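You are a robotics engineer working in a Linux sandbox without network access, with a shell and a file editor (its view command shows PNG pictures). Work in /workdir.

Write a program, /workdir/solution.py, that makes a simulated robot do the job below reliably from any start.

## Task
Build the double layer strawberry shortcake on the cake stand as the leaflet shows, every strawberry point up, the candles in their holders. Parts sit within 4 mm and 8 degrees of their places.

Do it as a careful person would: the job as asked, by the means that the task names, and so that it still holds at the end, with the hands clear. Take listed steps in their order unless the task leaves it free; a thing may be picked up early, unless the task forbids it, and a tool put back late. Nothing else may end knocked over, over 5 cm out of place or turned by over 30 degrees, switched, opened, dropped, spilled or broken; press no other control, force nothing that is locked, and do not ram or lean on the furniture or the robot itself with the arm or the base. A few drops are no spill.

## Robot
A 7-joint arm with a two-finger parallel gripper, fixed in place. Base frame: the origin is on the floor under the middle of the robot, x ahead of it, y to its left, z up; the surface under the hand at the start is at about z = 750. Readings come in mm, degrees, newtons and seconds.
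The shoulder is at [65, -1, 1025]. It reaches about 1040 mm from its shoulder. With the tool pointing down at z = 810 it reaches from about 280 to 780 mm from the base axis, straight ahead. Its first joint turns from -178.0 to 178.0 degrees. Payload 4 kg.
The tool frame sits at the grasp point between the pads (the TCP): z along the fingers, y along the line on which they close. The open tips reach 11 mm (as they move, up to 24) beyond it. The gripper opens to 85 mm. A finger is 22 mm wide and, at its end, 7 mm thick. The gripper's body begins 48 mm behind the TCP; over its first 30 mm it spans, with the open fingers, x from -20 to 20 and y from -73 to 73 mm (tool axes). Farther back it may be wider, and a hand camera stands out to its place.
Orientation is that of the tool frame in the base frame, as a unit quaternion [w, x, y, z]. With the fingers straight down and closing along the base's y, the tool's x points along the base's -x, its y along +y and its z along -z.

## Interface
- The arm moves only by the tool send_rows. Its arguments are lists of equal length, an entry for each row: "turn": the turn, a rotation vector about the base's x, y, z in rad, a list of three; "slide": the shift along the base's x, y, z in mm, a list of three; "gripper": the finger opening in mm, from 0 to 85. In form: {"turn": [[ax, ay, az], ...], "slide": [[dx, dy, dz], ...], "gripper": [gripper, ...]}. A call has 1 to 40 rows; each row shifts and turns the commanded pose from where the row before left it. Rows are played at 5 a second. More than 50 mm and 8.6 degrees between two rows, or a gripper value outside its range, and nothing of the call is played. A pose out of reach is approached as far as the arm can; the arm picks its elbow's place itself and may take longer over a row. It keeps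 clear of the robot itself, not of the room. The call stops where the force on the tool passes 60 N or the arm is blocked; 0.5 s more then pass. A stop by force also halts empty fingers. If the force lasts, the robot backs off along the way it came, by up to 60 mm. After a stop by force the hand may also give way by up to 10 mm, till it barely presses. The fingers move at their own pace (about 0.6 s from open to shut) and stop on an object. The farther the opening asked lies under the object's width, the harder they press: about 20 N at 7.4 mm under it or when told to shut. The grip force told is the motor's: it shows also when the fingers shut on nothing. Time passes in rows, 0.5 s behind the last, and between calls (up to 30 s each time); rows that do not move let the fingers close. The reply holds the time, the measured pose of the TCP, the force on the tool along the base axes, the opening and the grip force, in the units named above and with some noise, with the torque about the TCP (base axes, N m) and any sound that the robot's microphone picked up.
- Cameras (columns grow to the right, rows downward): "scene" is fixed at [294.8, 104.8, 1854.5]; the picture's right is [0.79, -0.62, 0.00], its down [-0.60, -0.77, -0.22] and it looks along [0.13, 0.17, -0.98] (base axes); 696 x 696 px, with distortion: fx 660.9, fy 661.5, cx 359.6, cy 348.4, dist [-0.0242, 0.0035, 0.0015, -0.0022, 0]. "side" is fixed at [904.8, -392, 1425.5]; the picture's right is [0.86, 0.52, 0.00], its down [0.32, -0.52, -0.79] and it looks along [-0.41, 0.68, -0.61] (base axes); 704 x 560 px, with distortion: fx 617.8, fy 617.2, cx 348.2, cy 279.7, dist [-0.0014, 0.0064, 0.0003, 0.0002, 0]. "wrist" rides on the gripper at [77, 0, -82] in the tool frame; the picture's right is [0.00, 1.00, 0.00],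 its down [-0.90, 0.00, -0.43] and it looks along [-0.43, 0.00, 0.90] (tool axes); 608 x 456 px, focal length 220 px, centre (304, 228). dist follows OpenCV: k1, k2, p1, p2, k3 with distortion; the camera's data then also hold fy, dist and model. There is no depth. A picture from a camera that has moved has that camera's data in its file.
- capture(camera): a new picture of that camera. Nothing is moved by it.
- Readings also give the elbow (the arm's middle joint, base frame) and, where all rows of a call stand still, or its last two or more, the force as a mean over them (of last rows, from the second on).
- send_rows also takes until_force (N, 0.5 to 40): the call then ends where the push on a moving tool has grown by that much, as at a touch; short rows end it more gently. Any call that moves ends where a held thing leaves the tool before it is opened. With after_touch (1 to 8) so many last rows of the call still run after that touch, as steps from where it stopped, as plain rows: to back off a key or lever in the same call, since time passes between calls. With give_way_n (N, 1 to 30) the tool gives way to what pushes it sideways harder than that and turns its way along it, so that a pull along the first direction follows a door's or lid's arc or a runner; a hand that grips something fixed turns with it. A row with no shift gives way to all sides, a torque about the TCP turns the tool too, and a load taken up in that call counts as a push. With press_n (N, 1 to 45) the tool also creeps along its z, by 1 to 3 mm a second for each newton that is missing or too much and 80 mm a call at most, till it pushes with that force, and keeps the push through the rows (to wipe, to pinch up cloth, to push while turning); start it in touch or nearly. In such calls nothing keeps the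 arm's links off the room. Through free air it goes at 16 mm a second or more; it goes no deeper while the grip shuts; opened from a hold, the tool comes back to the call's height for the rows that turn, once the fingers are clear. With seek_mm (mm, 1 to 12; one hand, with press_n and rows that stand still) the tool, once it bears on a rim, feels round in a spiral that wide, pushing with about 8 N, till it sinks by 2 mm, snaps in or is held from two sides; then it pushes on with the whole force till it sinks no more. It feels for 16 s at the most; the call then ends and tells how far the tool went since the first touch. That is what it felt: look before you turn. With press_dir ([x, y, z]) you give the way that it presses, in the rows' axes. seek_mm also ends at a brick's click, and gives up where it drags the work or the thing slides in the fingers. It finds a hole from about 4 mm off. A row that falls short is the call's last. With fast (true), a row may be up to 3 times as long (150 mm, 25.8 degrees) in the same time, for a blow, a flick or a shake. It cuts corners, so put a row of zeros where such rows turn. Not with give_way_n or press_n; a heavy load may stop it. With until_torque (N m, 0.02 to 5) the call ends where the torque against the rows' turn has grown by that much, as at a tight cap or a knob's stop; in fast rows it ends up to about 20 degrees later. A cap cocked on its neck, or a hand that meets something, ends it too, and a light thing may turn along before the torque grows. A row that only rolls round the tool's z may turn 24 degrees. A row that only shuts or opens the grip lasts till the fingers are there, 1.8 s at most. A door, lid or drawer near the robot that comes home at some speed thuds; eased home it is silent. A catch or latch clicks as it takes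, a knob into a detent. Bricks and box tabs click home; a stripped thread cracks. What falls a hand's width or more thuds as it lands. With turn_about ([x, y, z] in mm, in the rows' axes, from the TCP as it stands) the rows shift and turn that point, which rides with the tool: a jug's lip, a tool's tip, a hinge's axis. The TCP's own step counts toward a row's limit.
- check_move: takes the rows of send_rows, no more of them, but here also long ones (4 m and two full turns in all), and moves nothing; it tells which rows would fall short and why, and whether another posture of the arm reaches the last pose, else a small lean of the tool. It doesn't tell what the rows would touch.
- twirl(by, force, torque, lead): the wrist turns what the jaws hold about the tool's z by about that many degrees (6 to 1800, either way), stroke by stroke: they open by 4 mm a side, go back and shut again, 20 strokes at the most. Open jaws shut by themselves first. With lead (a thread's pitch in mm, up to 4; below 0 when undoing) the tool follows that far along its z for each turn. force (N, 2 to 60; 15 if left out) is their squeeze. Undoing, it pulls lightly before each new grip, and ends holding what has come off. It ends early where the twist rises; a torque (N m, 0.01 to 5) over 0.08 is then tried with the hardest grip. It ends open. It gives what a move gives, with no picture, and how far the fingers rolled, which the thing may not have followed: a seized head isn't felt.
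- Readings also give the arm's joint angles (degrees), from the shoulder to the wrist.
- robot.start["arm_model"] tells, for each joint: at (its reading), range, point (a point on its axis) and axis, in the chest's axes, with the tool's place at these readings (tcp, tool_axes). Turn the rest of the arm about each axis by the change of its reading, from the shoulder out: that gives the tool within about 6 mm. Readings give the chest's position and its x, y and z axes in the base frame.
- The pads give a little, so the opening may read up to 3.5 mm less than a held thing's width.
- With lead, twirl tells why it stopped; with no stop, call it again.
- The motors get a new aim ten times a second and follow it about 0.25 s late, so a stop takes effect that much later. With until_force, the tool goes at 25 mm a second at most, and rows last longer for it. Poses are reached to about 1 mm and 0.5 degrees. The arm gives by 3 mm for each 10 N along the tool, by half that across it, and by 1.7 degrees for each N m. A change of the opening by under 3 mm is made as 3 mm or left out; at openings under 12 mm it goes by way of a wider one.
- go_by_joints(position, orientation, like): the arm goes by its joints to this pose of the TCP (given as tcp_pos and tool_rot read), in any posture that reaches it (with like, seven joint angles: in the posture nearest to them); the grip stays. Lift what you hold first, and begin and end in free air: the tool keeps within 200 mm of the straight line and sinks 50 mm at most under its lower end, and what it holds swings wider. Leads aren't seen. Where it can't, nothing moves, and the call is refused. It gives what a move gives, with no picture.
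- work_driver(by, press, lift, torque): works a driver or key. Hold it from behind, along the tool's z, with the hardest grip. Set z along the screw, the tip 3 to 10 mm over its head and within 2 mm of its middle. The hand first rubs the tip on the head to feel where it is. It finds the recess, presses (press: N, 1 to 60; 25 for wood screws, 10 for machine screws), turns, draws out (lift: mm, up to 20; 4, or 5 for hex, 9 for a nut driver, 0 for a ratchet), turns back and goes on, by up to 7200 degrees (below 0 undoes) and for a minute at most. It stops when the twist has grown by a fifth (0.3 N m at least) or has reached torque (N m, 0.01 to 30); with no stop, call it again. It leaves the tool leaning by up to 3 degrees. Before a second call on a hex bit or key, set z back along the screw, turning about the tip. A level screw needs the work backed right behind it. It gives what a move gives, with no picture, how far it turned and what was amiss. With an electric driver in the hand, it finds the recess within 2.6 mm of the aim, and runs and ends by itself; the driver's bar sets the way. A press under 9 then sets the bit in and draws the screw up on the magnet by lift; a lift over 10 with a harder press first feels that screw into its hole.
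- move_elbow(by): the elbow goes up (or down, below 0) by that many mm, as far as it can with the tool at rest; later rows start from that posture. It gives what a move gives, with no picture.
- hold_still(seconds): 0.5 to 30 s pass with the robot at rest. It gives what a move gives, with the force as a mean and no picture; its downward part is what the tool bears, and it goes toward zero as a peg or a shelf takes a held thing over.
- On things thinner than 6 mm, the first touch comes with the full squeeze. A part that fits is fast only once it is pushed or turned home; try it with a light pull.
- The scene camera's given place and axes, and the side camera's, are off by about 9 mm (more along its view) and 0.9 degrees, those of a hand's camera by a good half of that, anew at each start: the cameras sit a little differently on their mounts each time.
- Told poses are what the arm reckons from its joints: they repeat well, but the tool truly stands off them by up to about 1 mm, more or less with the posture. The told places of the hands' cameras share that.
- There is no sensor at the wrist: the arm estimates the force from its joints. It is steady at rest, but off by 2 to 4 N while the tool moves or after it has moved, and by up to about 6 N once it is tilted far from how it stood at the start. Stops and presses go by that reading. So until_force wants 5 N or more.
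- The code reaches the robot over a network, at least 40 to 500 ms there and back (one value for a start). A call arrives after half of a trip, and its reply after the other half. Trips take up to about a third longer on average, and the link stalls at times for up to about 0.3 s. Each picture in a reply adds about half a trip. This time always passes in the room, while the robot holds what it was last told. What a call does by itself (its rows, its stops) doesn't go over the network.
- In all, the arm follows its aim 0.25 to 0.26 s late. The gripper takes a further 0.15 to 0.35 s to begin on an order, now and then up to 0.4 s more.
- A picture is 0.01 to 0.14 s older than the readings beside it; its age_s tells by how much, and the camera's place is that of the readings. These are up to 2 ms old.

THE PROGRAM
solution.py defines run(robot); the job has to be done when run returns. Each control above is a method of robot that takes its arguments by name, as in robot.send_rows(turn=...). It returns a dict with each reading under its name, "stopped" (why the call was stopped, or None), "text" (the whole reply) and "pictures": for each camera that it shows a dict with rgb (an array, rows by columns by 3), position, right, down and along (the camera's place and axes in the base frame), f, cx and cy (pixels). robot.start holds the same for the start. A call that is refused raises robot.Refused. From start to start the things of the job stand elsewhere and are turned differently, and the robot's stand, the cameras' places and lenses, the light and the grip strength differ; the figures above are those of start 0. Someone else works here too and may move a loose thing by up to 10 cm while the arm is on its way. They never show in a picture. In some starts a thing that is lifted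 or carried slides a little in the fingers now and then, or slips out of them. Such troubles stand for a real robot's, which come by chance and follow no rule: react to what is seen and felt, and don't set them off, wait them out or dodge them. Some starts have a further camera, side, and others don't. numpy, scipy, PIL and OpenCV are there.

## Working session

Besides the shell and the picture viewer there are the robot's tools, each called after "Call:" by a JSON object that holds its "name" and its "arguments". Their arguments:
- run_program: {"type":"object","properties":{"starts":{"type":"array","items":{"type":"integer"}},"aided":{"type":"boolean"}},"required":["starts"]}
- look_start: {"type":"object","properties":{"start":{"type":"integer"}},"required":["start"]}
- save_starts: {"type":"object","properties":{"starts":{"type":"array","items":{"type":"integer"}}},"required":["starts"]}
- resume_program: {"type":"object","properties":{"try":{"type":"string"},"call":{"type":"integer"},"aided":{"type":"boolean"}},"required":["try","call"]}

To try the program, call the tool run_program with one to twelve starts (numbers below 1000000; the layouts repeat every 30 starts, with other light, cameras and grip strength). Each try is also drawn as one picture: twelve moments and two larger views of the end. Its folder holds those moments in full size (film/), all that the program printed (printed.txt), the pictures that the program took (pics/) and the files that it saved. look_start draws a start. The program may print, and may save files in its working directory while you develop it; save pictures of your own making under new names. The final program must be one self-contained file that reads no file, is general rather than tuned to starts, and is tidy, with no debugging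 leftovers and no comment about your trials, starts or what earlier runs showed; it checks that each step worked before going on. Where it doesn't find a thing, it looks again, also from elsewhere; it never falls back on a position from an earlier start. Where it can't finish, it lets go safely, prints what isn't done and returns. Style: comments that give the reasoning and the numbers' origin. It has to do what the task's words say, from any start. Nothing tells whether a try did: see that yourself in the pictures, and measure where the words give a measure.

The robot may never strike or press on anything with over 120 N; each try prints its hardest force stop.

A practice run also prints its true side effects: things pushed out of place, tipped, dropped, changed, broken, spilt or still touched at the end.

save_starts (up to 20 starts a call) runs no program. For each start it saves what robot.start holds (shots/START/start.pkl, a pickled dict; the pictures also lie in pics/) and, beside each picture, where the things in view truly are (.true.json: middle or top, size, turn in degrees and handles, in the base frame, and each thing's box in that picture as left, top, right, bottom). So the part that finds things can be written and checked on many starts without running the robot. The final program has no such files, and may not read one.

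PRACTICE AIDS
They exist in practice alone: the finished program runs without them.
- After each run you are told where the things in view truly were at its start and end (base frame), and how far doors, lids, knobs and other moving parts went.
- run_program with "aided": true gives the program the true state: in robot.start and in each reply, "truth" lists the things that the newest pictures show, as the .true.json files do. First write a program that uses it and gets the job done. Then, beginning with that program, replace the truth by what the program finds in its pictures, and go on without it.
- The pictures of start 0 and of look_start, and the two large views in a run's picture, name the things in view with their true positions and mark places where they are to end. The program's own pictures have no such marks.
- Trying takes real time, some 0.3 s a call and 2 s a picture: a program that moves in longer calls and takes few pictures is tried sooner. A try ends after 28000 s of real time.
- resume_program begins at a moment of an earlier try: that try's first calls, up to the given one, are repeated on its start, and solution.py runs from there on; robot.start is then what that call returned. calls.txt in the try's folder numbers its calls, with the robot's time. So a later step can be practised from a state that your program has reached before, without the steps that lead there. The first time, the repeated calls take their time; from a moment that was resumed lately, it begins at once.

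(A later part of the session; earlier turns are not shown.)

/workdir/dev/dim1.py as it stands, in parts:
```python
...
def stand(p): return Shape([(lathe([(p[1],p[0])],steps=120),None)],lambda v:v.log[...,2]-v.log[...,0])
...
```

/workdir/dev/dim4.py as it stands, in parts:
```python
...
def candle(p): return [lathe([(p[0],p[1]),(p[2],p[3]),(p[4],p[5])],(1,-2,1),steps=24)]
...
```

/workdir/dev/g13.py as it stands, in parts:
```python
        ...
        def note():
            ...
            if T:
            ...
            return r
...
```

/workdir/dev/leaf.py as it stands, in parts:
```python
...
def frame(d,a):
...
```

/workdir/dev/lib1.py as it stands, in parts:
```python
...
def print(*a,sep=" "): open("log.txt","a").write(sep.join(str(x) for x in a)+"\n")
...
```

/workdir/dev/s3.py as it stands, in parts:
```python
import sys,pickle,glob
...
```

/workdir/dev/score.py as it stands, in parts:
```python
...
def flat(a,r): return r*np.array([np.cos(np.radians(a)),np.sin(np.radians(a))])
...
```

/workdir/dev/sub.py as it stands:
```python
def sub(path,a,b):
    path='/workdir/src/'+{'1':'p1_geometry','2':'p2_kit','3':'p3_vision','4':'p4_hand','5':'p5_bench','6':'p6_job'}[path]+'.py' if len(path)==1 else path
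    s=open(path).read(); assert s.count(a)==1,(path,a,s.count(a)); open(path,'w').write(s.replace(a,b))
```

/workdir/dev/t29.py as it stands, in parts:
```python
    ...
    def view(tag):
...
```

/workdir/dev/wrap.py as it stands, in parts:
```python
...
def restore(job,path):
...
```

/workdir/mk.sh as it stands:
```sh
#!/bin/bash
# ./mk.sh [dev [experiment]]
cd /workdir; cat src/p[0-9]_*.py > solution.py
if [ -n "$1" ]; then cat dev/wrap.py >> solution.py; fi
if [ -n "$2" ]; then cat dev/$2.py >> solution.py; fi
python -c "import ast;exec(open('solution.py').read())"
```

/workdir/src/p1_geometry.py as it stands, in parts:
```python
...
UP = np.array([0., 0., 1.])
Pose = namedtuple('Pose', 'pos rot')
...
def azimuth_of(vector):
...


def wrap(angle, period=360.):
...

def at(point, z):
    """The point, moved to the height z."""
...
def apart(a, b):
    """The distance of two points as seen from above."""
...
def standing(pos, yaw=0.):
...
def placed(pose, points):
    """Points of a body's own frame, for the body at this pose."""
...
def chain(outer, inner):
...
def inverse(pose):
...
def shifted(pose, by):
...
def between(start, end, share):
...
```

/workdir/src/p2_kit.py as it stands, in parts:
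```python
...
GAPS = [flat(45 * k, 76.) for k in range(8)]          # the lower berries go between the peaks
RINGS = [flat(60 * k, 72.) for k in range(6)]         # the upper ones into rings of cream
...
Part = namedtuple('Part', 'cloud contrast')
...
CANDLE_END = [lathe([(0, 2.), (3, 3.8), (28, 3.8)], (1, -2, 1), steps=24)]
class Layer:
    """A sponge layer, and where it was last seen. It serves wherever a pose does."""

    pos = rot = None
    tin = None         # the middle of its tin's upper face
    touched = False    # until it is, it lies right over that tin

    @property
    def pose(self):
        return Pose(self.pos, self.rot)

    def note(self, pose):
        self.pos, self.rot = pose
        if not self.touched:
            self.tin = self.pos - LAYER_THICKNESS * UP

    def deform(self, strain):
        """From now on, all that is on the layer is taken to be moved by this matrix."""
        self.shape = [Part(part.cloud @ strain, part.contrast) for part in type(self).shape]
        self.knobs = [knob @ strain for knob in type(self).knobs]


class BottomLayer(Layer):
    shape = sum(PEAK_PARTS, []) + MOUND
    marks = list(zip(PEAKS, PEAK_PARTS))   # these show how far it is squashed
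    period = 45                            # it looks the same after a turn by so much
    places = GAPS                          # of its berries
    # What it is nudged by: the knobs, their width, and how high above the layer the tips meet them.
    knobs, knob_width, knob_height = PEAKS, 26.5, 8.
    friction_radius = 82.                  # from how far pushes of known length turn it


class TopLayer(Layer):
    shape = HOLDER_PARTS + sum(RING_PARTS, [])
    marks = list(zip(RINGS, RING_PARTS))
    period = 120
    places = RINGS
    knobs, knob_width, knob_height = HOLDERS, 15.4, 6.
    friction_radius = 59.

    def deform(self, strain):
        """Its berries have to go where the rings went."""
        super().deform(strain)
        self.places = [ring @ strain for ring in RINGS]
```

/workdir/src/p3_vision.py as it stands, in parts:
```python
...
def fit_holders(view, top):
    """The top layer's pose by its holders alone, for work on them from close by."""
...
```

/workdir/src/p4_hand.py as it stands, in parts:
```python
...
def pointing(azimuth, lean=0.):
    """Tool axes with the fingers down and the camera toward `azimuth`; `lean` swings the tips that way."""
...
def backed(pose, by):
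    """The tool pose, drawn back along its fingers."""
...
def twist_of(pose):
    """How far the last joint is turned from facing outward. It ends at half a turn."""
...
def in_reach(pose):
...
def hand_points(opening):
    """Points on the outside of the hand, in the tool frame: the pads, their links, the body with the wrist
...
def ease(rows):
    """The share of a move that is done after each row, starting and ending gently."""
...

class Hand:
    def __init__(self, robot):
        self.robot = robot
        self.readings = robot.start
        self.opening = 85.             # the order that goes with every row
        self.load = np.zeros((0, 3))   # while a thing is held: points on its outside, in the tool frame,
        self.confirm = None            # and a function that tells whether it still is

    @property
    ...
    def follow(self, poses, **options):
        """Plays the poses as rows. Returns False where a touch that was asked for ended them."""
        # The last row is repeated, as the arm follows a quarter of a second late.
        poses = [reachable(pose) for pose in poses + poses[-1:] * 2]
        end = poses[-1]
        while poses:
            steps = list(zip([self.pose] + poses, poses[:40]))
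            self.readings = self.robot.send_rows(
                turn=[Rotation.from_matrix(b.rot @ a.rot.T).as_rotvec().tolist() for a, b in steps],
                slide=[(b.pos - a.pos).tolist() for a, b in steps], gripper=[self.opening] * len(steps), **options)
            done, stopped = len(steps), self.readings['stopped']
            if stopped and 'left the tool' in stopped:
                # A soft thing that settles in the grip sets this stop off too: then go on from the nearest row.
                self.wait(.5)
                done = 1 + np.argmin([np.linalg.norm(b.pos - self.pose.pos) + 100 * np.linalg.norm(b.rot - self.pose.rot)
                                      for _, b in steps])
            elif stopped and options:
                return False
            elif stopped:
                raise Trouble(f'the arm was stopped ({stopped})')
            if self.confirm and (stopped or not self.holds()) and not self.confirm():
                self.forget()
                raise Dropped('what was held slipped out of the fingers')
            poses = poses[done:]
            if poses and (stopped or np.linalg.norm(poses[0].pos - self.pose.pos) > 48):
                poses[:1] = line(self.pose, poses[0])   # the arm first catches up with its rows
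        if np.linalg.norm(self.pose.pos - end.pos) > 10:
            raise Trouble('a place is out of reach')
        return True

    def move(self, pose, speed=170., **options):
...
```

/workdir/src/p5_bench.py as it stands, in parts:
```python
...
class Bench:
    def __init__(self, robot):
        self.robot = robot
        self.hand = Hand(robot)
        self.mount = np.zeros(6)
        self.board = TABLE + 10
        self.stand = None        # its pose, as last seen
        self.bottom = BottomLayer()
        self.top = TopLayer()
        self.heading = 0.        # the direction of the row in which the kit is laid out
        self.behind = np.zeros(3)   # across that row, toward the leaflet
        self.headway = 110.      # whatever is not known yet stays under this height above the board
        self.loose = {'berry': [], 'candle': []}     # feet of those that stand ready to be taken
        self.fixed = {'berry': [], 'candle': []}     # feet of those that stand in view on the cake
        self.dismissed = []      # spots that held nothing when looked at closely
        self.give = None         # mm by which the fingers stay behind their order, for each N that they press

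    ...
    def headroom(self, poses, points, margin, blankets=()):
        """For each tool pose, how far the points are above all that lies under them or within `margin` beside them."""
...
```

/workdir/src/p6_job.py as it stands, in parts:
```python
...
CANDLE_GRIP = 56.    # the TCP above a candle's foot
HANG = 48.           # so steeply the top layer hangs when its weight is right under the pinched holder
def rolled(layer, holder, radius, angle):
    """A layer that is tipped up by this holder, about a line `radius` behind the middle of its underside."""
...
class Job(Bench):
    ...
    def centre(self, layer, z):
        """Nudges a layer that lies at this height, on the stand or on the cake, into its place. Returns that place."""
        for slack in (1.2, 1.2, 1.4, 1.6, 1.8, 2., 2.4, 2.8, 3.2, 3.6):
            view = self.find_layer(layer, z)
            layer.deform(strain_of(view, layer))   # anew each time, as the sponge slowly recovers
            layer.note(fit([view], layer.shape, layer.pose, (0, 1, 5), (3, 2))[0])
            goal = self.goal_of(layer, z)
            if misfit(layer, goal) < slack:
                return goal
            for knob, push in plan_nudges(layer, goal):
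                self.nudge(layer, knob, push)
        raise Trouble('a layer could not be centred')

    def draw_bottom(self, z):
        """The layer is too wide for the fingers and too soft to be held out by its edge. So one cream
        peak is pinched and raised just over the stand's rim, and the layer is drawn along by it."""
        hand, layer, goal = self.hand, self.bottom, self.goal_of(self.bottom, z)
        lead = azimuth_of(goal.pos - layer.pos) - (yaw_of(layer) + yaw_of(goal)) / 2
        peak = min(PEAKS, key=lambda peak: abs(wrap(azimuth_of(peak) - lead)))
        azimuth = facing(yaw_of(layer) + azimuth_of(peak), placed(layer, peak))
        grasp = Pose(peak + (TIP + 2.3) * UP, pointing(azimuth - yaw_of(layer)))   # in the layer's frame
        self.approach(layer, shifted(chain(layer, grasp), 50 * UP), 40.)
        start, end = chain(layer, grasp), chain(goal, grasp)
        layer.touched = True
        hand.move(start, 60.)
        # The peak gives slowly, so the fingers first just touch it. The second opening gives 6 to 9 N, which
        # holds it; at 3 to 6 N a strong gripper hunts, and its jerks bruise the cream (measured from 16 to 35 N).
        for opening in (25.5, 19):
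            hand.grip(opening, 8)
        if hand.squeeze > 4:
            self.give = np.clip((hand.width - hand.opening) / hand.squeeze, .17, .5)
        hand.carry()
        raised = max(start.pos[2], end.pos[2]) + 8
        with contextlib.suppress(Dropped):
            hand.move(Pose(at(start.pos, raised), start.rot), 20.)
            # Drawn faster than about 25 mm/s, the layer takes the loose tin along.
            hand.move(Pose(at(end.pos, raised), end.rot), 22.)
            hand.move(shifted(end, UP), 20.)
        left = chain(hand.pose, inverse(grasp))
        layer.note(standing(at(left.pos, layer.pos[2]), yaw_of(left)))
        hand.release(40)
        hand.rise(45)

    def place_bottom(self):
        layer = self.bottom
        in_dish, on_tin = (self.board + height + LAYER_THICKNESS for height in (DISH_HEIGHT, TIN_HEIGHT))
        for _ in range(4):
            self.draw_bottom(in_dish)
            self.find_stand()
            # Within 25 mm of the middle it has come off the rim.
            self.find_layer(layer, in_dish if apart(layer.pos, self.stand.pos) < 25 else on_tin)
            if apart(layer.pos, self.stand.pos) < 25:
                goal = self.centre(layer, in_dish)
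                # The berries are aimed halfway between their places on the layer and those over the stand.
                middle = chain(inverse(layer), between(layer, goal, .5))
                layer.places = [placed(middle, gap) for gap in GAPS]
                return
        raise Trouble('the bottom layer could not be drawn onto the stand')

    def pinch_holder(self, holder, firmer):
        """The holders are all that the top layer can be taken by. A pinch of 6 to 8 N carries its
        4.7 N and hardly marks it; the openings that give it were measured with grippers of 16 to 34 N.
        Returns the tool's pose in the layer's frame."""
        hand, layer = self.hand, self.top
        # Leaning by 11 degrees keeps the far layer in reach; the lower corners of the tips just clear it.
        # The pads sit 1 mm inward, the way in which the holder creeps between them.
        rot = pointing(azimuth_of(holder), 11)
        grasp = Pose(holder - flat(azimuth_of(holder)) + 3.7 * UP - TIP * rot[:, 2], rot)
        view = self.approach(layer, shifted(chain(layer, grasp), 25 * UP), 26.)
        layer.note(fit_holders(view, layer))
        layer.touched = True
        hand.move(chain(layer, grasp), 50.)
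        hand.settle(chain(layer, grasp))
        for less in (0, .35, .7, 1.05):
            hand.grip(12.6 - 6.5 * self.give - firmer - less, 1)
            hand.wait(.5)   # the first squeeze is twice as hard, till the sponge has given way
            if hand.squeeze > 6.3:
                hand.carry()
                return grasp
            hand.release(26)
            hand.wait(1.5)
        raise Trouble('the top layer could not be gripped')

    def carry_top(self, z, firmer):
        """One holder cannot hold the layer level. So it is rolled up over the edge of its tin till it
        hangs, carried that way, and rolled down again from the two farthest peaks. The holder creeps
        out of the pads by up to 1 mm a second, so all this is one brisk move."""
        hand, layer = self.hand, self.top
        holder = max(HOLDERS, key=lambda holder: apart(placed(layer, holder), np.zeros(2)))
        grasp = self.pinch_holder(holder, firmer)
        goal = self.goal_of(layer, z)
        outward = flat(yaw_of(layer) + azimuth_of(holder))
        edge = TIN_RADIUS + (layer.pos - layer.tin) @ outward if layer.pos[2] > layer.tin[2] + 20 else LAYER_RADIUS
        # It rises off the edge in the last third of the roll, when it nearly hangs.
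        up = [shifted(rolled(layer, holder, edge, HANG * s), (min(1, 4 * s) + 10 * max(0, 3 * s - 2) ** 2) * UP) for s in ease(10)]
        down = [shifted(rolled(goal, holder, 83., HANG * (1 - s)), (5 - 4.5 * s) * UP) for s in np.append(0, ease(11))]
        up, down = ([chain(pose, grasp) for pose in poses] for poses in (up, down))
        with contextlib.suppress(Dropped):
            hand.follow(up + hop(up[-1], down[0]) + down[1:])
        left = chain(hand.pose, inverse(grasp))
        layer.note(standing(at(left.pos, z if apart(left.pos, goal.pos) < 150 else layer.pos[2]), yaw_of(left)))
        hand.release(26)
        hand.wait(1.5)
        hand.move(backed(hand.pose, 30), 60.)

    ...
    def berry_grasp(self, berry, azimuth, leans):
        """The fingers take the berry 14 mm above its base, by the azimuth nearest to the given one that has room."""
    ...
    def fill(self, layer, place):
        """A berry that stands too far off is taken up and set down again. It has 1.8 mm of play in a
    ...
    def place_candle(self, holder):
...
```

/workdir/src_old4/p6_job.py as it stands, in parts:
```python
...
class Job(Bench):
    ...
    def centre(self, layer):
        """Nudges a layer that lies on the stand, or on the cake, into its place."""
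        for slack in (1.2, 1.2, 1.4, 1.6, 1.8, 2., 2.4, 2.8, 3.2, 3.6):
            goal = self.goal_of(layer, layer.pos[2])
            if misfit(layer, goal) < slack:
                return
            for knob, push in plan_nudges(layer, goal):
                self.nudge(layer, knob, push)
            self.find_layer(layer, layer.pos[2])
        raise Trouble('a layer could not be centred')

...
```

```bash
cd /workdir && for r in runs/072_*; do echo $r; grep "^trial" $r/log.txt | sed 's/\[ax /[/g; s/ in / /g; s/ rot / r/g'; done
```

```text
runs/072_start100
trial k 2.5 22.1 7.6
trial 9.9>14.5/13.1 12.8/9.2 | t0.0 12.8/9.2 [-1 1 r-0] t2.9 12.4/8.0 [-1 0 r1] t4.6 12.4/7.2 [-2 -0 r-1] t6.5 12.4/7.3 [-1 -0 r-1] t8.2 12.4/6.9 [-3 -1 r-2] t9.9 12.4/6.8 [-3 0 r-2] t11.7 12.4/7.3 [-2 -1 r-2] t13.6 12.4/7.0 [-3 -1 r-2] down t16.9 12.4/7.1 [-4 -1 r-0] sq 1.2
trial 9.9>14.1/11.3 12.8/8.5 | t0.0 12.8/8.5 [-0 1 r-0] t2.9 12.4/7.0 [-2 0 r-1] t4.6 12.4/7.0 [-2 -0 r-2] t6.3 12.4/6.1 [-3 -1 r-3] t8.2 12.4/6.9 [-4 -1 r-3] t9.9 12.4/7.6 [-4 -1 r-3] t11.6 12.4/6.9 [-4 -2 r-4] t13.3 12.4/6.6 [-5 -2 r-4] down t16.6 12.4/6.8 [-7 -3 r-0] sq 1.3
runs/072_start30
trial k 5.9 20.5 9.9
trial 11.5>13.9/15.7 12.9/6.9 | t0.0 12.9/6.9 [-0 0 r-0] t2.7 12.9/7.1 [-1 -0 r0] t4.2 12.9/6.8 [-2 -2 r-1] t5.8 12.9/6.6 [-2 -1 r-2] t8.1 12.9/6.3 [-3 -2 r-2] t9.7 12.9/6.5 [-3 -2 r-3] t11.2 12.9/6.5 [-4 -2 r-3] t12.8 12.9/7.2 [-4 -4 r-3] down t15.9 12.9/6.5 [-6 -4 r-0] sq 0.0
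trial 11.5>13.9/17.7 12.9/6.3 | t0.0 12.9/6.3 [-0 1 r-0] t2.9 12.9/6.8 [-3 -1 r-2] t4.4 12.9/6.3 [-4 -3 r-4] t6.0 12.9/6.4 [-5 -3 r-4] t7.8 12.9/6.8 [-6 -5 r-5] t9.5 12.9/6.4 [-6 -6 r-6] t11.0 12.9/5.8 [-8 -5 r-7] t12.6 12.9/5.7 [-9 -7 r-7] down t15.6 11.2/0.1 [-14 -12 r-5] sq 0.0
runs/072_start34
trial k 2.2 22.4 7.5
trial 9.7>14.9/12.7 13.2/9.6 | t0.0 13.2/9.6 [-0 -0 r-0] t2.7 12.5/7.9 [0 -0 r2] t4.3 12.5/7.8 [0 -0 r2] t5.8 11.9/8.0 [-1 -1 r2] t7.3 11.9/7.6 [0 -1 r2] t8.9 11.9/8.0 [-1 -0 r1] t10.4 11.9/7.7 [-0 -0 r1] t11.9 11.9/7.5 [-1 -0 r1] down t15.0 11.9/7.3 [-2 -1 r-0] sq 2.7
trial 9.7>13.9/10.8 12.9/8.2 | t0.0 12.9/8.2 [-0 -0 r-0] t2.7 11.9/6.8 [-1 -0 r2] t4.2 11.9/7.3 [-1 0 r2] t5.7 11.9/7.0 [-1 0 r1] t7.3 11.9/6.6 [-1 0 r1] t8.8 11.9/7.3 [-1 1 r-0] t10.3 11.9/7.0 [-1 0 r0] t12.0 11.9/7.1 [-2 0 r-0] down t15.1 11.9/6.4 [-2 -1 r-0] sq 2.7
runs/072_start36
trial k 5.5 20.7 9.4
trial 11.4>14.3/16.3 12.9/9.3 | t0.0 12.9/9.3 [0 1 r-0] t2.9 12.2/7.2 [-0 0 r3] t4.4 12.2/5.1 [-1 0 r1] t5.9 12.2/5.6 [-2 -0 r-0] t7.5 12.9/5.8 [-2 0 r-1] t9.0 12.2/5.6 [-2 0 r-1] t10.5 12.2/5.0 [-2 0 r-1] t12.2 12.2/6.1 [-2 0 r-2] down t15.3 12.2/5.4 [-3 -0 r-0] sq 1.7
trial 11.4>14.3/13.1 12.9/8.6 | t0.0 12.9/8.6 [-0 2 r-0] t2.7 12.9/5.6 [-2 0 r1] t4.2 12.9/4.6 [-1 1 r-0] t5.7 12.9/4.7 [-2 -0 r-1] t7.3 12.9/5.2 [-2 -1 r-1] t8.9 12.9/5.2 [-3 -0 r-2] t10.4 12.9/5.5 [-3 0 r-2] t12.1 12.9/5.3 [-3 -0 r-3] down t15.2 12.9/5.7 [-5 -1 r-0] sq 1.6
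runs/072_start40
trial k 5.9 20.0 7.0
trial 11.5>14.1/16.1 12.5/9.6 | t0.0 12.5/9.6 [-0 1 r-0] t3.3 12.8/6.0 [-9 -5 r-7] t5.3 11.2/0.0 [-95 -21 r-48] sq 1.6
trial 11.5>14.1/19.2 12.5/6.8 | t0.0 12.5/6.8 [0 1 r-0] t3.4 12.5/6.6 [-4 -2 r-2] t5.5 12.5/6.9 [-4 -3 r-3] t7.8 12.5/6.4 [-5 -3 r-4] t10.1 12.5/6.8 [-5 -4 r-5] t12.3 12.5/6.5 [-7 -5 r-6] t15.2 12.5/6.7 [-8 -7 r-6] t17.3 10.9/0.0 [-83 -6 r-48] sq 2.0
runs/072_start43
trial k 4.5 20.9 8.5
trial 11.1>12.9/8.9 12.5/6.8 | t0.0 12.5/6.8 [-1 1 r-0] t3.2 12.5/7.3 [-1 1 r0] t5.2 12.5/6.8 [-2 0 r-1] t7.3 12.5/7.1 [-5 -4 r-3] t9.5 12.5/6.5 [-6 -5 r-4] t11.6 12.5/6.4 [-7 -5 r-5] t13.8 12.5/6.2 [-7 -6 r-6] t15.9 12.5/6.6 [-7 -5 r-6] down t19.6 12.5/7.1 [-8 -7 r-0] sq 3.2
trial 11.1>13.7/15.8 12.5/8.2 | t0.0 12.5/8.2 [-0 -0 r-0] t3.2 12.2/7.5 [-2 -1 r1] t5.3 12.2/7.1 [-1 -1 r-0] t7.5 12.2/7.2 [-2 -1 r-1] t9.6 12.2/6.8 [-2 -1 r-1] t11.6 12.2/7.0 [-2 -2 r-1] t13.6 12.2/7.2 [-2 -1 r-2] t15.7 12.2/6.7 [-2 -2 r-2] down t19.3 12.2/6.8 [-4 -3 r-0] sq 4.7
runs/072_start45
trial k 5.9 20.4 9.6
trial 11.5>14.1/15.7 12.3/19.9 | t0.0 12.3/19.9 [-1 0 r-0] t3.3 12.3/6.3 [-1 0 r2] t5.6 12.3/6.3 [-1 1 r-0] t7.9 12.3/6.6 [-1 0 r-1] t10.3 12.3/7.0 [-1 1 r-1] t12.7 12.3/6.1 [-1 1 r-1] t15.0 12.3/7.3 [-1 -0 r-1] t17.5 12.3/6.8 [-3 1 r-2] down t21.4 12.3/6.6 [-3 -0 r-1] sq 1.9
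trial 11.5>14.1/13.3 12.9/7.8 | t0.0 12.9/7.8 [-1 0 r-1] t3.5 12.3/6.1 [-1 1 r1] t5.8 12.3/6.1 [-0 0 r-0] t8.2 12.3/6.3 [-2 0 r-1] t10.4 12.3/6.4 [-1 -0 r-1] t12.6 12.3/7.0 [-1 0 r-1] t14.7 12.3/6.0 [-2 -1 r-1] t17.1 12.3/6.6 [-2 -1 r-2] down t21.0 12.3/6.9 [-4 -2 r-0] sq 1.9
runs/072_start91
trial k 5.9 20.3 8.1
trial 11.5>14.0/17.3 12.9/9.6 | t0.0 12.9/9.6 [-0 1 r-0] t2.7 12.2/7.2 [-1 -1 r0] t4.9 12.2/6.7 [-3 -0 r-2] t6.4 12.2/6.9 [-3 -1 r-2] t7.8 12.2/6.9 [-3 -2 r-3] t9.3 12.2/6.9 [-4 -2 r-3] t10.7 12.2/6.9 [-4 -2 r-3] t12.2 12.2/6.4 [-4 -3 r-4] down t15.2 12.9/6.8 [-7 -4 r-0] sq 0.0
trial 11.5>14.3/17.4 12.9/10.1 | t0.0 12.9/10.1 [-0 1 r-0] t2.6 12.9/6.1 [-3 -1 r-2] t4.1 12.9/6.4 [-5 -4 r-4] t5.6 12.9/6.4 [-6 -4 r-5] t7.4 12.9/5.7 [-7 -5 r-6] t8.8 12.9/6.2 [-9 -7 r-7] t10.2 12.9/6.2 [-10 -8 r-8] t11.8 12.9/6.3 [-11 -9 r-9] down t13.1 10.8/0.0 [-70 1 r-43] sq 0.0
```

```bash
cd /workdir && python dev/score.py runs/070_start43 runs/065_start36 runs/066_start30 runs/070_start45 2>&1 | cut -c1-260; cat dev/score.py; grep -n "hop(\|ease(" src/*.py
```

```text
070_start43 bot (array([0., 1.]), 0.0) top (array([-1., -1.]), 1.0, 0) str ['26.6'] nudges 7 raise 0 stop 3
    before 0.4 0.0 0.4 1.4 1.0 0.0 0.8 1.0 | after 1.5 0.0 0.4 1.0 0.8 1.4 1.0 1.0 | upper - 2.1 1.7 4.0 3.4 1.4/1
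065_start36 bot (array([0., 0.]), 0.0) top (array([ 1., -4.]), 0.0, 0) str ['21.6'] nudges 8 raise 13 stop 8
    before 1.5 1.0 1.0 0.0 1.5 1.0 0.8 1.4 | after 1.5 1.4 1.0 1.0 1.8 0.0 0.8 1.4 | upper - 3.1 5.6/6 5.3/18 6.4 2.5
066_start30 bot (array([1., 1.]), 0.0) top (array([-1.,  1.]), 0.0, 0) str ['34.5'] nudges 4 raise 2 stop 2
    before 0.8 0.0 0.4 1.0 0.8 1.0 0.4 1.0 | after 1.0 1.4 0.4 0.0 1.3 1.0 1.5 0.0 | upper - 2.1 0.7 2.7/1 0.7 2.9/1
070_start45 bot (array([1., 0.]), 0.0) top (array([ 1., -1.]), 0.0, 0) str ['32.8'] nudges 4 raise 0 stop 1
    before 1.4 1.1 0.4 1.7 0.9 1.2 1.0 1.0 | after 1.3 1.2 1.5 1.9 1.0 2.1 1.0 1.3 | upper - 0.4 2.5 3.5 2.4 1.5
import pickle,glob,sys,numpy as np,re
def flat(a,r): return r*np.array([np.cos(np.radians(a)),np.sin(np.radians(a))])
def state(fs):
    "latest truth of each place"
    out={}
    for f in fs:
        T=pickle.load(open(f,'rb')).get('truth') or []
        st=[t for t in T if 'stand' in t['name']]
        if st: out['stand']=st[0]
        if 'stand' not in out: continue
        c=np.array(out['stand']['centre'][:2]); h=out['stand']['yaw']
        for t in T:
            p=np.array(t['centre'][:2]); z=t['centre'][2]
            if 'sponge' in t['name']: out[t['name'][:3]]=(p-c,t['yaw']-h,t['tilt'],z)
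            if 'straw' in t['name']:
                for key,z0,n,r in (('L',840,8,76),('U',911,6,72)):
                    d=[p-c-flat(h+360/n*k,r) for k in range(n)]; k=int(np.argmin(np.linalg.norm(d,axis=1)))
                    if abs(z-z0)<5 and np.linalg.norm(d[k])<20: out[key+str(k)]=(d[k],t['tilt'],z)
    return out
for r in sys.argv[1:]:
    fs=sorted(glob.glob(r+'/[0-9]*.pkl')); cut=[k for k,f in enumerate(fs) if 'pinch_holder' in f]
    a=state(fs[:cut[0]+1]) if cut else {}; b=state(fs); log=open(r+'/log.txt').read()
    f=lambda s,k,n:' '.join((f'{np.linalg.norm(s[k+str(j)][0]):.1f}'+(f'/{s[k+str(j)][1]}' if s[k+str(j)][1] else '')) if k+str(j) in s else '-' for j in range(n))
    print(r[5:],'bot',b['bot'][:2],'top',b['top'][:3],'str',re.findall(r'strength (\S+)',log),'nudges',log.count('> nudge'),'raise',log.count('RAISE'),'stop',log.count('STOP'))
    print('    before',f(a,'L',8),'| after',f(b,'L',8),'| upper',f(b,'U',6))
src/a1.py:14:def ease(n): return (1-np.cos(np.linspace(0,np.pi,n+1)[1:]))/2
src/a1.py:18:    return [(p+(q-p)*s,Rotation.from_rotvec(rv*s).as_matrix()@R) for s in ease(n)]
src/a1.py:127:    piv=at(U-flat(az,62),board+28); H.follow([(lambda a,b:(a+2*UP*min(1,4*s),b))(*rolled(p,R,piv,az,26*s)) for s in ease(18)]); rel('rolled')
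src/a1.py:131:    H.follow([(lambda a,b:(a+UP*(6-5*s),b))(*rolled(q,Q,piv,az+dyaw,26*(1-s))) for s in ease(18)]); t=rel('landed')
src/p4_hand.py:69:def ease(rows):
src/p4_hand.py:78:    return [between(start, end, share) for share in ease(int(5 * seconds) + 1)]
src/p4_hand.py:81:def hop(start, end):
src/p4_hand.py:85:    across = [between(start, end, share) for share in np.pad(ease(rows), (3, 1), constant_values=(0, 1))]
src/p4_hand.py:88:    heights = np.concatenate([first + (top - first) * ease(7), np.full(rows - 7, top), top + (last - top) * ease(4)])
src/p4_hand.py:139:    def release(self, opening):
src/p6_job.py:111:        hand.release(40)
src/p6_job.py:150:            hand.release(26)
src/p6_job.py:165:        up = [shifted(rolled(layer, holder, edge, HANG * s), (min(1, 4 * s) + 10 * max(0, 3 * s - 2) ** 2) * UP) for s in ease(10)]
src/p6_job.py:166:        down = [shifted(rolled(goal, holder, 83., HANG * (1 - s)), (5 - 4.5 * s) * UP) for s in np.append(0, ease(11))]
src/p6_job.py:169:            hand.follow(up + hop(up[-1], down[0]) + down[1:])
src/p6_job.py:172:        hand.release(26)
src/p6_job.py:238:            hand.release(26)
src/p6_job.py:259:        hand.release(hand.width + 12)
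src/p6_job.py:334:        hand.release(37)
src/p6_job.py:467:                    hand.release(18)
src/p6_job.py:509:            hand.release(min(hand.width + 12, 85))
```

```bash
cd /workdir && cat > /tmp/ed.py <<'E'
exec(open('dev/sub.py').read())
s=open('src/p4_hand.py').read()
a=s.index('def ease(rows):'); b=s.index('class Hand:')
s=s[:a]+'''def ease(row, first, last):
    """The share of a move that is done at this row, if it starts and ends gently at the other two."""
    return (1 - np.cos(np.pi * np.clip((row - first) / (last - first), 0, 1))) / 2


def line(start, end, speed=170.):
    """A pose for each row of a straight move; at most 34 mm and 7.6 degrees a row, under the robot's limits."""
    turn = np.degrees(Rotation.from_matrix(end.rot @ start.rot.T).magnitude())
    rows = int(5 * max(np.linalg.norm(end.pos - start.pos) / speed, turn / 38) * np.pi / 2) + 1
    return [between(start, end, ease(row + 1, 0, rows)) for row in range(rows)]


'''+s[b:]
open('src/p4_hand.py','w').write(s)
sub('4','elif stopped and options:',"elif stopped and 'until_force' in options:")
sub('6','''    def carry_top(self, z, firmer):
        """One holder cannot hold the layer level. So it is rolled up over the edge of its tin till it
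        hangs, carried that way, and rolled down again from the two farthest peaks. The holder creeps
        out of the pads by up to 1 mm a second, so all this is one brisk move."""
''','''    def carry_top(self, z, firmer):
        """One holder cannot hold the layer level. So it is rolled up over the edge of its tin till it
        hangs, carried that way, and rolled down again from the two farthest peaks. The holder creeps
        out of the pads by up to 1 mm a second, of 11 that it has, so all this is one move of 5 s."""
''')
s=open('src/p6_job.py').read()
a=s.index("        # It rises off the edge in the last third"); b=s.index("        left = chain(hand.pose, inverse(grasp))\n        layer.note(standing(at(left.pos, z if")
s=s[:a]+'''        way = []
        for row in range(1, 25):
            # The parts overlap, but it rises only when it nearly hangs. It passes 30 mm over its place.
            across, angle = ease(row, 7, 15), HANG * (ease(row, 0, 6) - ease(row, 16, 24))
            height = layer.pos[2] + 1 + (z + 30 - layer.pos[2]) * ease(row, 4, 10) - 26 * ease(row, 13, 17) - 4.5 * ease(row, 16, 24)
            level = between(layer, goal, across)
            way.append(chain(rolled(Pose(at(level.pos, height), level.rot), holder, edge + (83 - edge) * across, angle), grasp))
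        with contextlib.suppress(Dropped):
            hand.follow(way, fast=True)
'''+s[b:]
open('src/p6_job.py','w').write(s)
sub('6','12.6 - 6.5 * self.give','12.6 - 6.2 * self.give')
sub('6','if hand.squeeze > 6.3:','if hand.squeeze > 5.4:')
sub('6','''        """The holders are all that the top layer can be taken by. A pinch of 6 to 8 N carries its
        4.7 N and hardly marks it; the openings that give it were measured with grippers of 16 to 34 N.
        Returns the tool's pose in the layer's frame."""''','''        """The holders are all that the top layer can be taken by. A pinch of about 6 N carries its 4.7 N
        and does not yet dent it; under that, a holder measures 12.6 mm. Returns the tool's pose in the layer's frame."""''')
sub('6','''        if hand.squeeze > 4:
            self.give''','''        if hand.squeeze > 4:   # grippers differ, from 2 to 6 N for each mm
            self.give''')
sub('5','''        self.give = None         #''','''        self.give = .25          #''')
# aims
sub('2','''    touched = False    # until it is, it lies right over that tin
''','''    touched = False    # until it is, it lies right over that tin
    strain = np.eye(3)
''')
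sub('2','''        self.shape = [Part(part.cloud @ strain''','''        self.strain = strain
        self.shape = [Part(part.cloud @ strain''')
sub('2','''        self.knobs = [knob @ strain for knob in type(self).knobs]
''','''        self.knobs = [knob @ strain for knob in type(self).knobs]

    def aim(self, pose):
        """Moves the berries' places toward those of an unsquashed layer at this pose, as far as the cream lets them."""
        seats = np.array(type(self).places) @ self.strain
        ways = placed(chain(inverse(self), pose), type(self).places) - seats
        self.places = [seat + way * self.play / max(np.linalg.norm(way), self.play) for seat, way in zip(seats, ways)]
''')
sub('2','''    places = GAPS                          # of its berries
''','''    places, play = GAPS, 3.                # of its berries, and how far the cream lets them be off these
''')
sub('2','''    places = RINGS
''','''    places, play = RINGS, 1.1
''')
sub('2','''
    def deform(self, strain):
        """Its berries have to go where the rings went."""
        super().deform(strain)
        self.places = [ring @ strain for ring in RINGS]
''','')
sub('6','''into its place. Returns that place."""''','''into its place."""''')
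sub('6','''                return goal
''','''                # The berries are aimed halfway between their places on the layer and those over the stand.
                layer.aim(between(layer, goal, .5))
                return
''')
sub('6','''                goal = self.centre(layer, in_dish)
                # The berries are aimed halfway between their places on the layer and those over the stand.
                middle = chain(inverse(layer), between(layer, goal, .5))
                layer.places = [placed(middle, gap) for gap in GAPS]
''','''                self.centre(layer, in_dish)
''')
E
python /tmp/ed.py; grep -n "1.5:" -B6 -A14 src/p6_job.py | sed -n 1,60p; sed -n '/> insert_candle/,$p' runs/070_start79/log.txt | cut -c1-190 | head -50
```

```text
406-            if min(tilt_of(candle), 180 - tilt_of(candle)) < 15:   # it is back in a socket, or in a holder
407-                middle = placed(candle, 34 * UP)
408-                on_cake = apart(middle, self.top.pos) < LAYER_RADIUS
409-                loose.insert(0, at(middle, self.top.pos[2] + HOLDER_HEIGHT - SOCKET_DEPTH if on_cake else self.board + CANDLE_FOOT))
410-                break
411-            in_hand = self.pick_lying_candle(candle)
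412:            if -25 < righting_lean(in_hand) < 115:
413-                return in_hand
414-            self.put_on_tin(CANDLE, in_hand)
415-        if not loose:
416-            raise Trouble('no loose candle was found')
417-        candle = standing(loose.pop(0))
418-        # Turned as it will be over the cake, the hand errs alike at both ends of the way.
419-        # Other turns and leans are for a candle that stands close to the cake.
420-        rots = [pointing(azimuth_of(self.top.pos) + turn, lean) for lean in (0, 20, 35) for turn in sorted(range(-120, 121, 30), key=abs)]
421-        grasp = self.clearest([Pose(candle.pos + CANDLE_GRIP * UP, rot) for rot in rots], 22., 25.)
422-        if grasp is None:
423-            raise Trouble('a candle stands where the fingers have no room')
424-        self.travel(shifted(grasp, 55 * UP), 22.)
425-        seen, share = fit([self.look()], CANDLE_TOP, candle, (0, 1), (10, 4, 2))
426-        if share < .55:
--
453-            home = self.clearest([holding(in_hand, placed(self.top, seat), rot) for rot in rots], 18., 0.)
454-            if home is None:
455-                raise Trouble('there is no room for the hand at a holder')
456-            view = self.approach(self.top, shifted(home, 28 * UP))
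457-            expected = chain(hand.pose, in_hand)
458-            candle, share = fit([view], CANDLE_END, expected, (0, 1), (12, 5, 2))
459:            if share > .45 and apart(candle.pos, expected.pos) < 1.5:
460-                # Candle and holders are measured in one picture, so that the arm's and the camera's errors cancel.
461-                # Seen against the holder, the foot seems 1 mm nearer to the camera than it is (measured).
462-                foot = placed(fit_holders(view, self.top), seat)
463-                home = shifted(hand.pose, foot - candle.pos + flat(azimuth_of(view.camera.pos - foot)))
464-                hand.move(shifted(home, (SOCKET_DEPTH + 3) * UP), 50.)
465-                hand.settle(shifted(home, (SOCKET_DEPTH + 3) * UP))
466-                hand.move(home, 12., until_force=7)
467-                if hand.pose.pos[2] < home.pos[2] + 2:
468-                    hand.release(18)
469-                    hand.move(backed(hand.pose, 55), 80.)
470-                    return foot
471-                hand.rise(20)
472-            in_hand = self.feel_candle(in_hand)
473-        raise Trouble('a candle would not go into its holder')
> insert_candle c366 t728
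#67 c368 t733 insert_candle [567.7, 383.4, 980.1] w7.6/27.7 F [0.4, -0.9, -0.4]
    fit approach TOP [548.9 364.3 895. ] moved [0.1 0.2 0. ] yaw -45.2 tilt 0.0 share 0.33 | vs truth [ 0.9 -0.7  0. ] tilt 0 yaw -45.0
    lead 7.6 off 0.2
    fit insert_candle CANDLE_END [569.1 383.5 924.3] moved [ 0.8 -0.   0. ] yaw 0.0 tilt 0.0 share 0.82 
    fit fit_holders TOP [548.4 364.1 895. ] moved [-0.4 -0.   0. ] yaw -45.2 tilt 0.0 share 0.57 | vs truth [ 0.4 -0.9  0. ] tilt 0 yaw -45.0
  grip insert_candle 18.0 -> 17.7/0.0 Fz 1.0
#68 c376 t746 place_candle [566.1, 384.1, 1006.9] w17.7/0.1 F [0.7, 0.4, 0.1]
    fit seated CANDLE_TOP [568.  383.9 896.2] moved [0.5 0.7 0. ] yaw 0.0 tilt 0.0 share 0.96 
> place_candle c376 t746
#69 c378 t750 pick_candle [383.1, 269.1, 890.3] w21.6/0.0 F [1.6, 0.5, 1.7]
    fit pick_candle CANDLE_TOP [382.2 268.4 771.2] moved [-0.7 -0.7  0. ] yaw 0.0 tilt 0.0 share 0.93 
  grip take_candle 0.0 -> 7.6/27.6 Fz 0.7
> insert_candle c384 t761
#70 c386 t766 insert_candle [555.6, 337.4, 984.9] w7.6/27.7 F [-0.3, -0.8, 2.0]
    fit approach TOP [548.6 364.7 895. ] moved [-0.2  0.6  0. ] yaw -45.3 tilt 0.0 share 0.45 | vs truth [ 0.6 -0.3  0. ] tilt 0 yaw -45.0
    lead 9.5 off 0.6
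    fit insert_candle CANDLE_END [556.8 337.3 929.1] moved [ 1.6 -0.5 -0. ] yaw 0.5 tilt 0.3 share 0.82 
> feel_candle c386 t766
  STOP feel_candle stopped in row 18: the force on the tool changed by as much  [365.5, 583.9, 846.9] 7.6 27.6
#71 c390 t777 feel_candle [364.8, 583.8, 866.7] w7.6/27.5 F [1.1, 0.9, -1.3]
    fit feel_candle CANDLE_END [365.1 582.8 810. ] moved [ 0.6 -1.4 -0. ] yaw 24.2 tilt 0.1 share 0.77 
    fit feel_candle CANDLE [365.1 582.5 810. ] moved [-0.1 -0.3 -0. ] yaw 24.2 tilt 0.8 share 0.73 
  = feel_candle [-1.1  0.9 56.7] yaw 33.5 axis [   1.6    0.2 -100. ] []
#72 c392 t782 insert_candle [555.4, 338.8, 980.6] w7.6/27.1 F [0.6, 0.9, -1.1]
    fit approach TOP [548.5 364.9 895. ] moved [-0.3  0.8  0. ] yaw -45.3 tilt 0.0 share 0.43 | vs truth [ 0.5 -0.1  0. ] tilt 0 yaw -45.0
    lead 8.9 off 0.8
    fit insert_candle CANDLE_END [557.1 339.2 923.9] moved [1.3 1.3 0. ] yaw 0.6 tilt 0.0 share 0.84 
> feel_candle c392 t782
  STOP feel_candle stopped in row 20: the force on the tool changed by as much  [363.3, 585.2, 847.1] 7.6 27.8
#73 c396 t794 feel_candle [363.2, 584.7, 866.7] w7.6/27.9 F [1.0, 1.3, -0.4]
    fit feel_candle CANDLE_END [363.9 584.4 809.8] moved [-0.   0.3  0. ] yaw 24.4 tilt 0.1 share 0.68 
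    fit feel_candle CANDLE [363.7 584.3 809.8] moved [-0.2 -0.1 -0. ] yaw 24.4 tilt 0.2 share 0.76 
  = feel_candle [-1.1  0.6 56.9] yaw 33.5 axis [   1.5    0.4 -100. ] []
#74 c398 t798 insert_candle [556.3, 338.7, 981.4] w7.6/28.2 F [0.6, 0.4, -0.5]
    fit approach TOP [548.5 364.8 895. ] moved [-0.3  0.6  0. ] yaw -45.3 tilt 0.0 share 0.41 | vs truth [ 0.5 -0.2  0. ] tilt 0 yaw -45.0
    lead 9.0 off 0.7
    fit insert_candle CANDLE_END [557.7 339.  924.5] moved [ 1.2  1.2 -0. ] yaw 0.3 tilt 0.2 share 0.84 
> feel_candle c398 t798
  STOP feel_candle stopped in row 18: the force on the tool changed by as much  [363.7, 585.5, 847.1] 7.6 27.3
#75 c402 t810 feel_candle [363.1, 585.2, 866.6] w7.6/27.2 F [1.2, -0.1, -1.0]
    fit feel_candle CANDLE_END [363.8 585.  809.7] moved [ 0.3  0.4 -0. ] yaw 24.4 tilt 0.2 share 0.70 
    fit feel_candle CANDLE [363.7 584.6 809.7] moved [-0.  -0.4  0. ] yaw 24.4 tilt 0.1 share 0.69 
  = feel_candle [-1.   0.8 56.9] yaw 33.5 axis [   1.5   -0.1 -100. ] []
#76 c404 t814 insert_candle [555.9, 338.7, 981.2] w7.6/27.3 F [-0.2, 2.1, 0.8]
    fit approach TOP [548.7 364.6 895. ] moved [-0.1  0.5  0. ] yaw -45.3 tilt 0.0 share 0.40 | vs truth [ 0.7 -0.4  0. ] tilt 0 yaw -45.0
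    lead 9.3 off 0.5
    fit insert_candle CANDLE_END [557.8 339.1 924.3] moved [1.3 1.2 0. ] yaw 0.6 tilt 0.3 share 0.84 
> feel_candle c404 t814
  STOP feel_candle stopped in row 19: the force on the tool changed by as much  [363.7, 584.9, 847.0] 7.6 27.9
```

```bash
cd /workdir && cat > dev/c2.py <<'E'
import re,sys,numpy as np
A=[]
for r in sys.argv[1:]:
    log=open(r+'/log.txt').read(); o=[]
    for p,m,s in re.findall(r'fit insert_candle CANDLE_END \[(.*?)\] moved \[(.*?)\].*share (\S+)',log):
        p=np.array(p.split(),float); m=np.array(m.split(),float); u=np.array([548,365.])/np.hypot(548,365)
        o.append((m[:2]@u,m[0]*-u[1]+m[1]*u[0])); 
    A+=o[:3]
    if o: print(r[5:],' '.join(f'{a:.1f},{b:.1f}' for a,b in o),'feel',log.count('> feel_candle'))
A=np.array(A); print(A.mean(0),A.std(0))
E
python dev/c2.py runs/06[67]_* runs/070_*
```

```text
066_start30 0.9,0.1 0.6,-0.0 0.3,-0.1 feel 0
066_start32 0.3,0.1 0.8,0.3 1.3,0.1 feel 0
066_start33 0.3,-0.4 0.5,-0.8 0.2,-0.7 feel 0
066_start36 0.6,0.5 0.6,-0.7 0.6,0.9 feel 0
066_start43 1.0,0.2 0.7,-0.4 1.0,0.4 feel 0
066_start46 0.7,0.0 0.7,-0.2 0.7,0.4 feel 0
066_start48 -0.4,0.4 0.1,0.2 0.4,0.4 feel 0
066_start49 0.6,0.5 0.6,-0.2 0.6,-0.2 feel 0
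066_start65 0.8,-0.8 0.6,-0.7 0.7,-1.2 feel 0
066_start71 0.7,-0.4 0.6,-0.7 0.2,-0.2 feel 0
066_start75 0.1,-0.9 0.7,-1.1 0.3,-0.7 feel 0
067_start30 0.6,-0.2 0.6,0.1 1.1,0.1 feel 0
067_start33 0.8,-0.8 0.4,-0.3 -0.4,-0.7 feel 0
067_start34 0.1,-0.2 0.4,0.7 0.1,-0.2 feel 0
067_start35 0.9,-1.6 0.4,-0.3 0.5,-1.1 0.7,-0.6 feel 1
067_start38 2.0,1.3 0.9,-0.0 0.7,0.6 0.7,0.5 feel 1
067_start42 0.6,-0.2 0.6,0.3 0.8,0.7 feel 0
067_start43 0.4,-0.1 1.1,0.0 0.7,-0.2 feel 0
067_start44 -0.1,0.3 0.6,-0.7 0.6,-0.2 feel 0
067_start49 0.8,-0.2 0.7,0.1 0.6,-0.2 feel 0
067_start75 0.4,-0.1 -0.1,-0.8 feel 0
070_start104 -0.1,-0.3 0.5,-0.1 1.2,-0.3 feel 0
070_start107 0.6,0.2 0.5,-0.3 0.9,0.4 feel 0
070_start30 0.2,-0.2 0.7,-0.1 0.7,0.6 feel 0
070_start40 0.5,0.2 0.5,-0.9 0.8,-0.6 feel 0
070_start43 0.9,0.0 0.6,0.1 0.9,0.5 feel 0
070_start45 0.2,0.2 0.9,-0.4 0.8,0.7 feel 0
070_start48 0.3,0.6 0.1,0.3 0.7,0.2 feel 0
070_start75 0.2,-0.5 0.4,-1.0 0.6,-0.6 feel 0
070_start79 0.7,-0.4 1.1,-1.3 1.8,0.4 1.7,0.3 1.7,0.3 feel 4
070_start91 -0.1,-0.0 0.3,0.4 0.5,0.0 feel 0
070_start96 0.6,0.1 0.4,-0.6 0.6,-0.4 feel 0
[ 0.57636218 -0.13726449] [0.36896679 0.52162416]
```

```bash
cd /workdir && cat > /tmp/ed.py <<'E'
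exec(open('dev/sub.py').read())
sub('6','''        for _ in range(4):
            rots = [pointing(azimuth_of(self.top.pos) + turn, righting_lean''','''        for slack in (1.8, 2.3, 2.8, 3.5):   # the candle's tapered foot finds the hole from about 2 mm off
            rots = [pointing(azimuth_of(self.top.pos) + turn, righting_lean''')
sub('6','''            if share > .45 and apart(candle.pos, expected.pos) < 1.5:
                # Candle and holders are measured in one picture, so that the arm's and the camera's errors cancel.
                # Seen against the holder, the foot seems 1 mm nearer to the camera than it is (measured).
                foot = placed(fit_holders(view, self.top), seat)
                home = shifted(hand.pose, foot - candle.pos + flat(azimuth_of(view.camera.pos - foot)))
''','''            # Seen against the holder, the foot seems 1 mm nearer to the camera than it is (measured).
            seen = candle.pos - flat(azimuth_of(view.camera.pos - candle.pos))
            if share > .45 and apart(seen, expected.pos) < slack:
                # Candle and holders are measured in one picture, so that the arm's and the camera's errors cancel.
                foot = placed(fit_holders(view, self.top), seat)
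                home = shifted(hand.pose, foot - seen)
''')
E
python /tmp/ed.py; ./mk.sh dev
cat > dev/c3.py <<'E'
exec(open('dev/s3.py').read().split("if __name__")[0])
class R: 
    start={'tcp_pos':[0,0,0],'tool_rot':[0,0,1,0]}
exec('def restore'+open('dev/wrap.py').read().split('def restore')[1].split('_run=run')[0])
def table(job,poses,opening,ap):
    for k,p in enumerate(poses):
        if in_reach(p) and in_reach(backed(p,ap)):
            r=job.headroom([p,backed(p,ap)],hand_points(opening),1.5).min()
            if r>.5: return k,r
    return None,0
for run in sys.argv[1:]:
    o=[]
    for f in sorted(glob.glob(run+'/state_*place_candle.pk'))[:3]:
        job=Job(R()); restore(job,f)
        if not job.loose['candle']: continue
        c=job.loose['candle'].pop(0)
        opts=[(turn,lean) for lean in (0, 20, 35) for turn in sorted(range(-120, 121, 30), key=abs)]
        k,r=table(job,[Pose(c+CANDLE_GRIP*UP,pointing(azimuth_of(job.top.pos)+t,l)) for t,l in opts],22.,25.)
        o.append(f'{apart(c,job.top.pos):.0f}:{opts[k] if k is not None else None}:{r:.0f}')
    b=[]
    for f in sorted(glob.glob(run+'/state_*fill.pk')):
        job=Job(R()); restore(job,f)
        if not job.loose['berry']: continue
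        c=standing(job.loose['berry'].pop(0)); n=0
        for tw in (-90,-45,0,45):
            g=job.berry_grasp(c,azimuth_of(c.pos)+tw,(0,)); n+= 100 if g is None else abs(wrap(twist_of(g)-tw))>1
        b.append(int(n))
    print(run[5:],*o,b)
E
python dev/c3.py runs/070_* runs/067_start75 runs/066_start48
```

```text
070_start100 [0, 0, 0, 0, 0, 0, 0, 0]
070_start104 191:(-30, 0):42 185:(0, 0):4 191:(0, 0):4 [0, 0, 0, 0, 0, 0, 0, 0, 0, 0, 0, 0, 0, 0]
070_start107 192:(-30, 0):42 185:(0, 0):4 191:(0, 0):4 [0, 0, 0, 0, 0, 0, 0, 0, 0, 0, 0, 0, 0, 0]
070_start30 190:(-30, 0):42 184:(0, 0):4 190:(0, 0):4 [0, 0, 0, 0, 0, 0, 0, 0, 0, 0, 0, 0, 0, 0]
070_start40 192:(0, 0):4 186:(0, 0):4 192:(0, 0):4 [0, 0, 0, 0, 0, 0, 0, 0, 0, 0, 0, 0, 0, 0]
070_start43 191:(-30, 0):42 184:(0, 0):4 191:(0, 0):4 [0, 0, 0, 0, 0, 0, 0, 0, 0, 0, 0, 0, 0, 0]
070_start45 192:(0, 0):4 185:(0, 0):4 192:(0, 0):4 [0, 0, 0, 0, 0, 0, 0, 0, 0, 0, 0, 0, 0, 0]
070_start48 192:(0, 0):4 186:(0, 0):4 192:(0, 0):4 [0, 0, 0, 0, 0, 0, 0, 0, 0, 0, 0, 0, 0, 0]
070_start75 186:(0, 0):4 192:(0, 0):4 193:(0, 0):4 [0, 0, 0, 0, 0, 0, 0, 0, 0, 0, 0, 0, 0, 0]
070_start79 185:(0, 0):4 191:(0, 0):4 [0, 0, 0, 0, 0, 0, 0, 0, 0, 0, 0, 0, 0, 0]
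070_start91 164:(0, 0):4 143:(-120, 0):10 156:(0, 20):33 [0, 0, 0, 0, 0, 0, 0, 0, 0, 0, 0, 0, 0, 0]
070_start96 191:(-30, 0):42 184:(0, 0):4 191:(0, 0):4 [0, 0, 0, 0, 0, 0, 0, 0, 0, 0, 0, 0, 0, 0]
067_start75 182:(0, 0):17 155:(-120, 0):42 141:(0, 20):3 [0, 0, 0, 0, 0, 1, 0, 0, 0, 0, 0, 0, 0, 0]
066_start48 192:(-30, 0):42 185:(0, 0):4 191:(0, 0):4 [0, 0, 0, 0, 0, 0, 0, 0, 0, 0, 0, 0, 0, 0]
```

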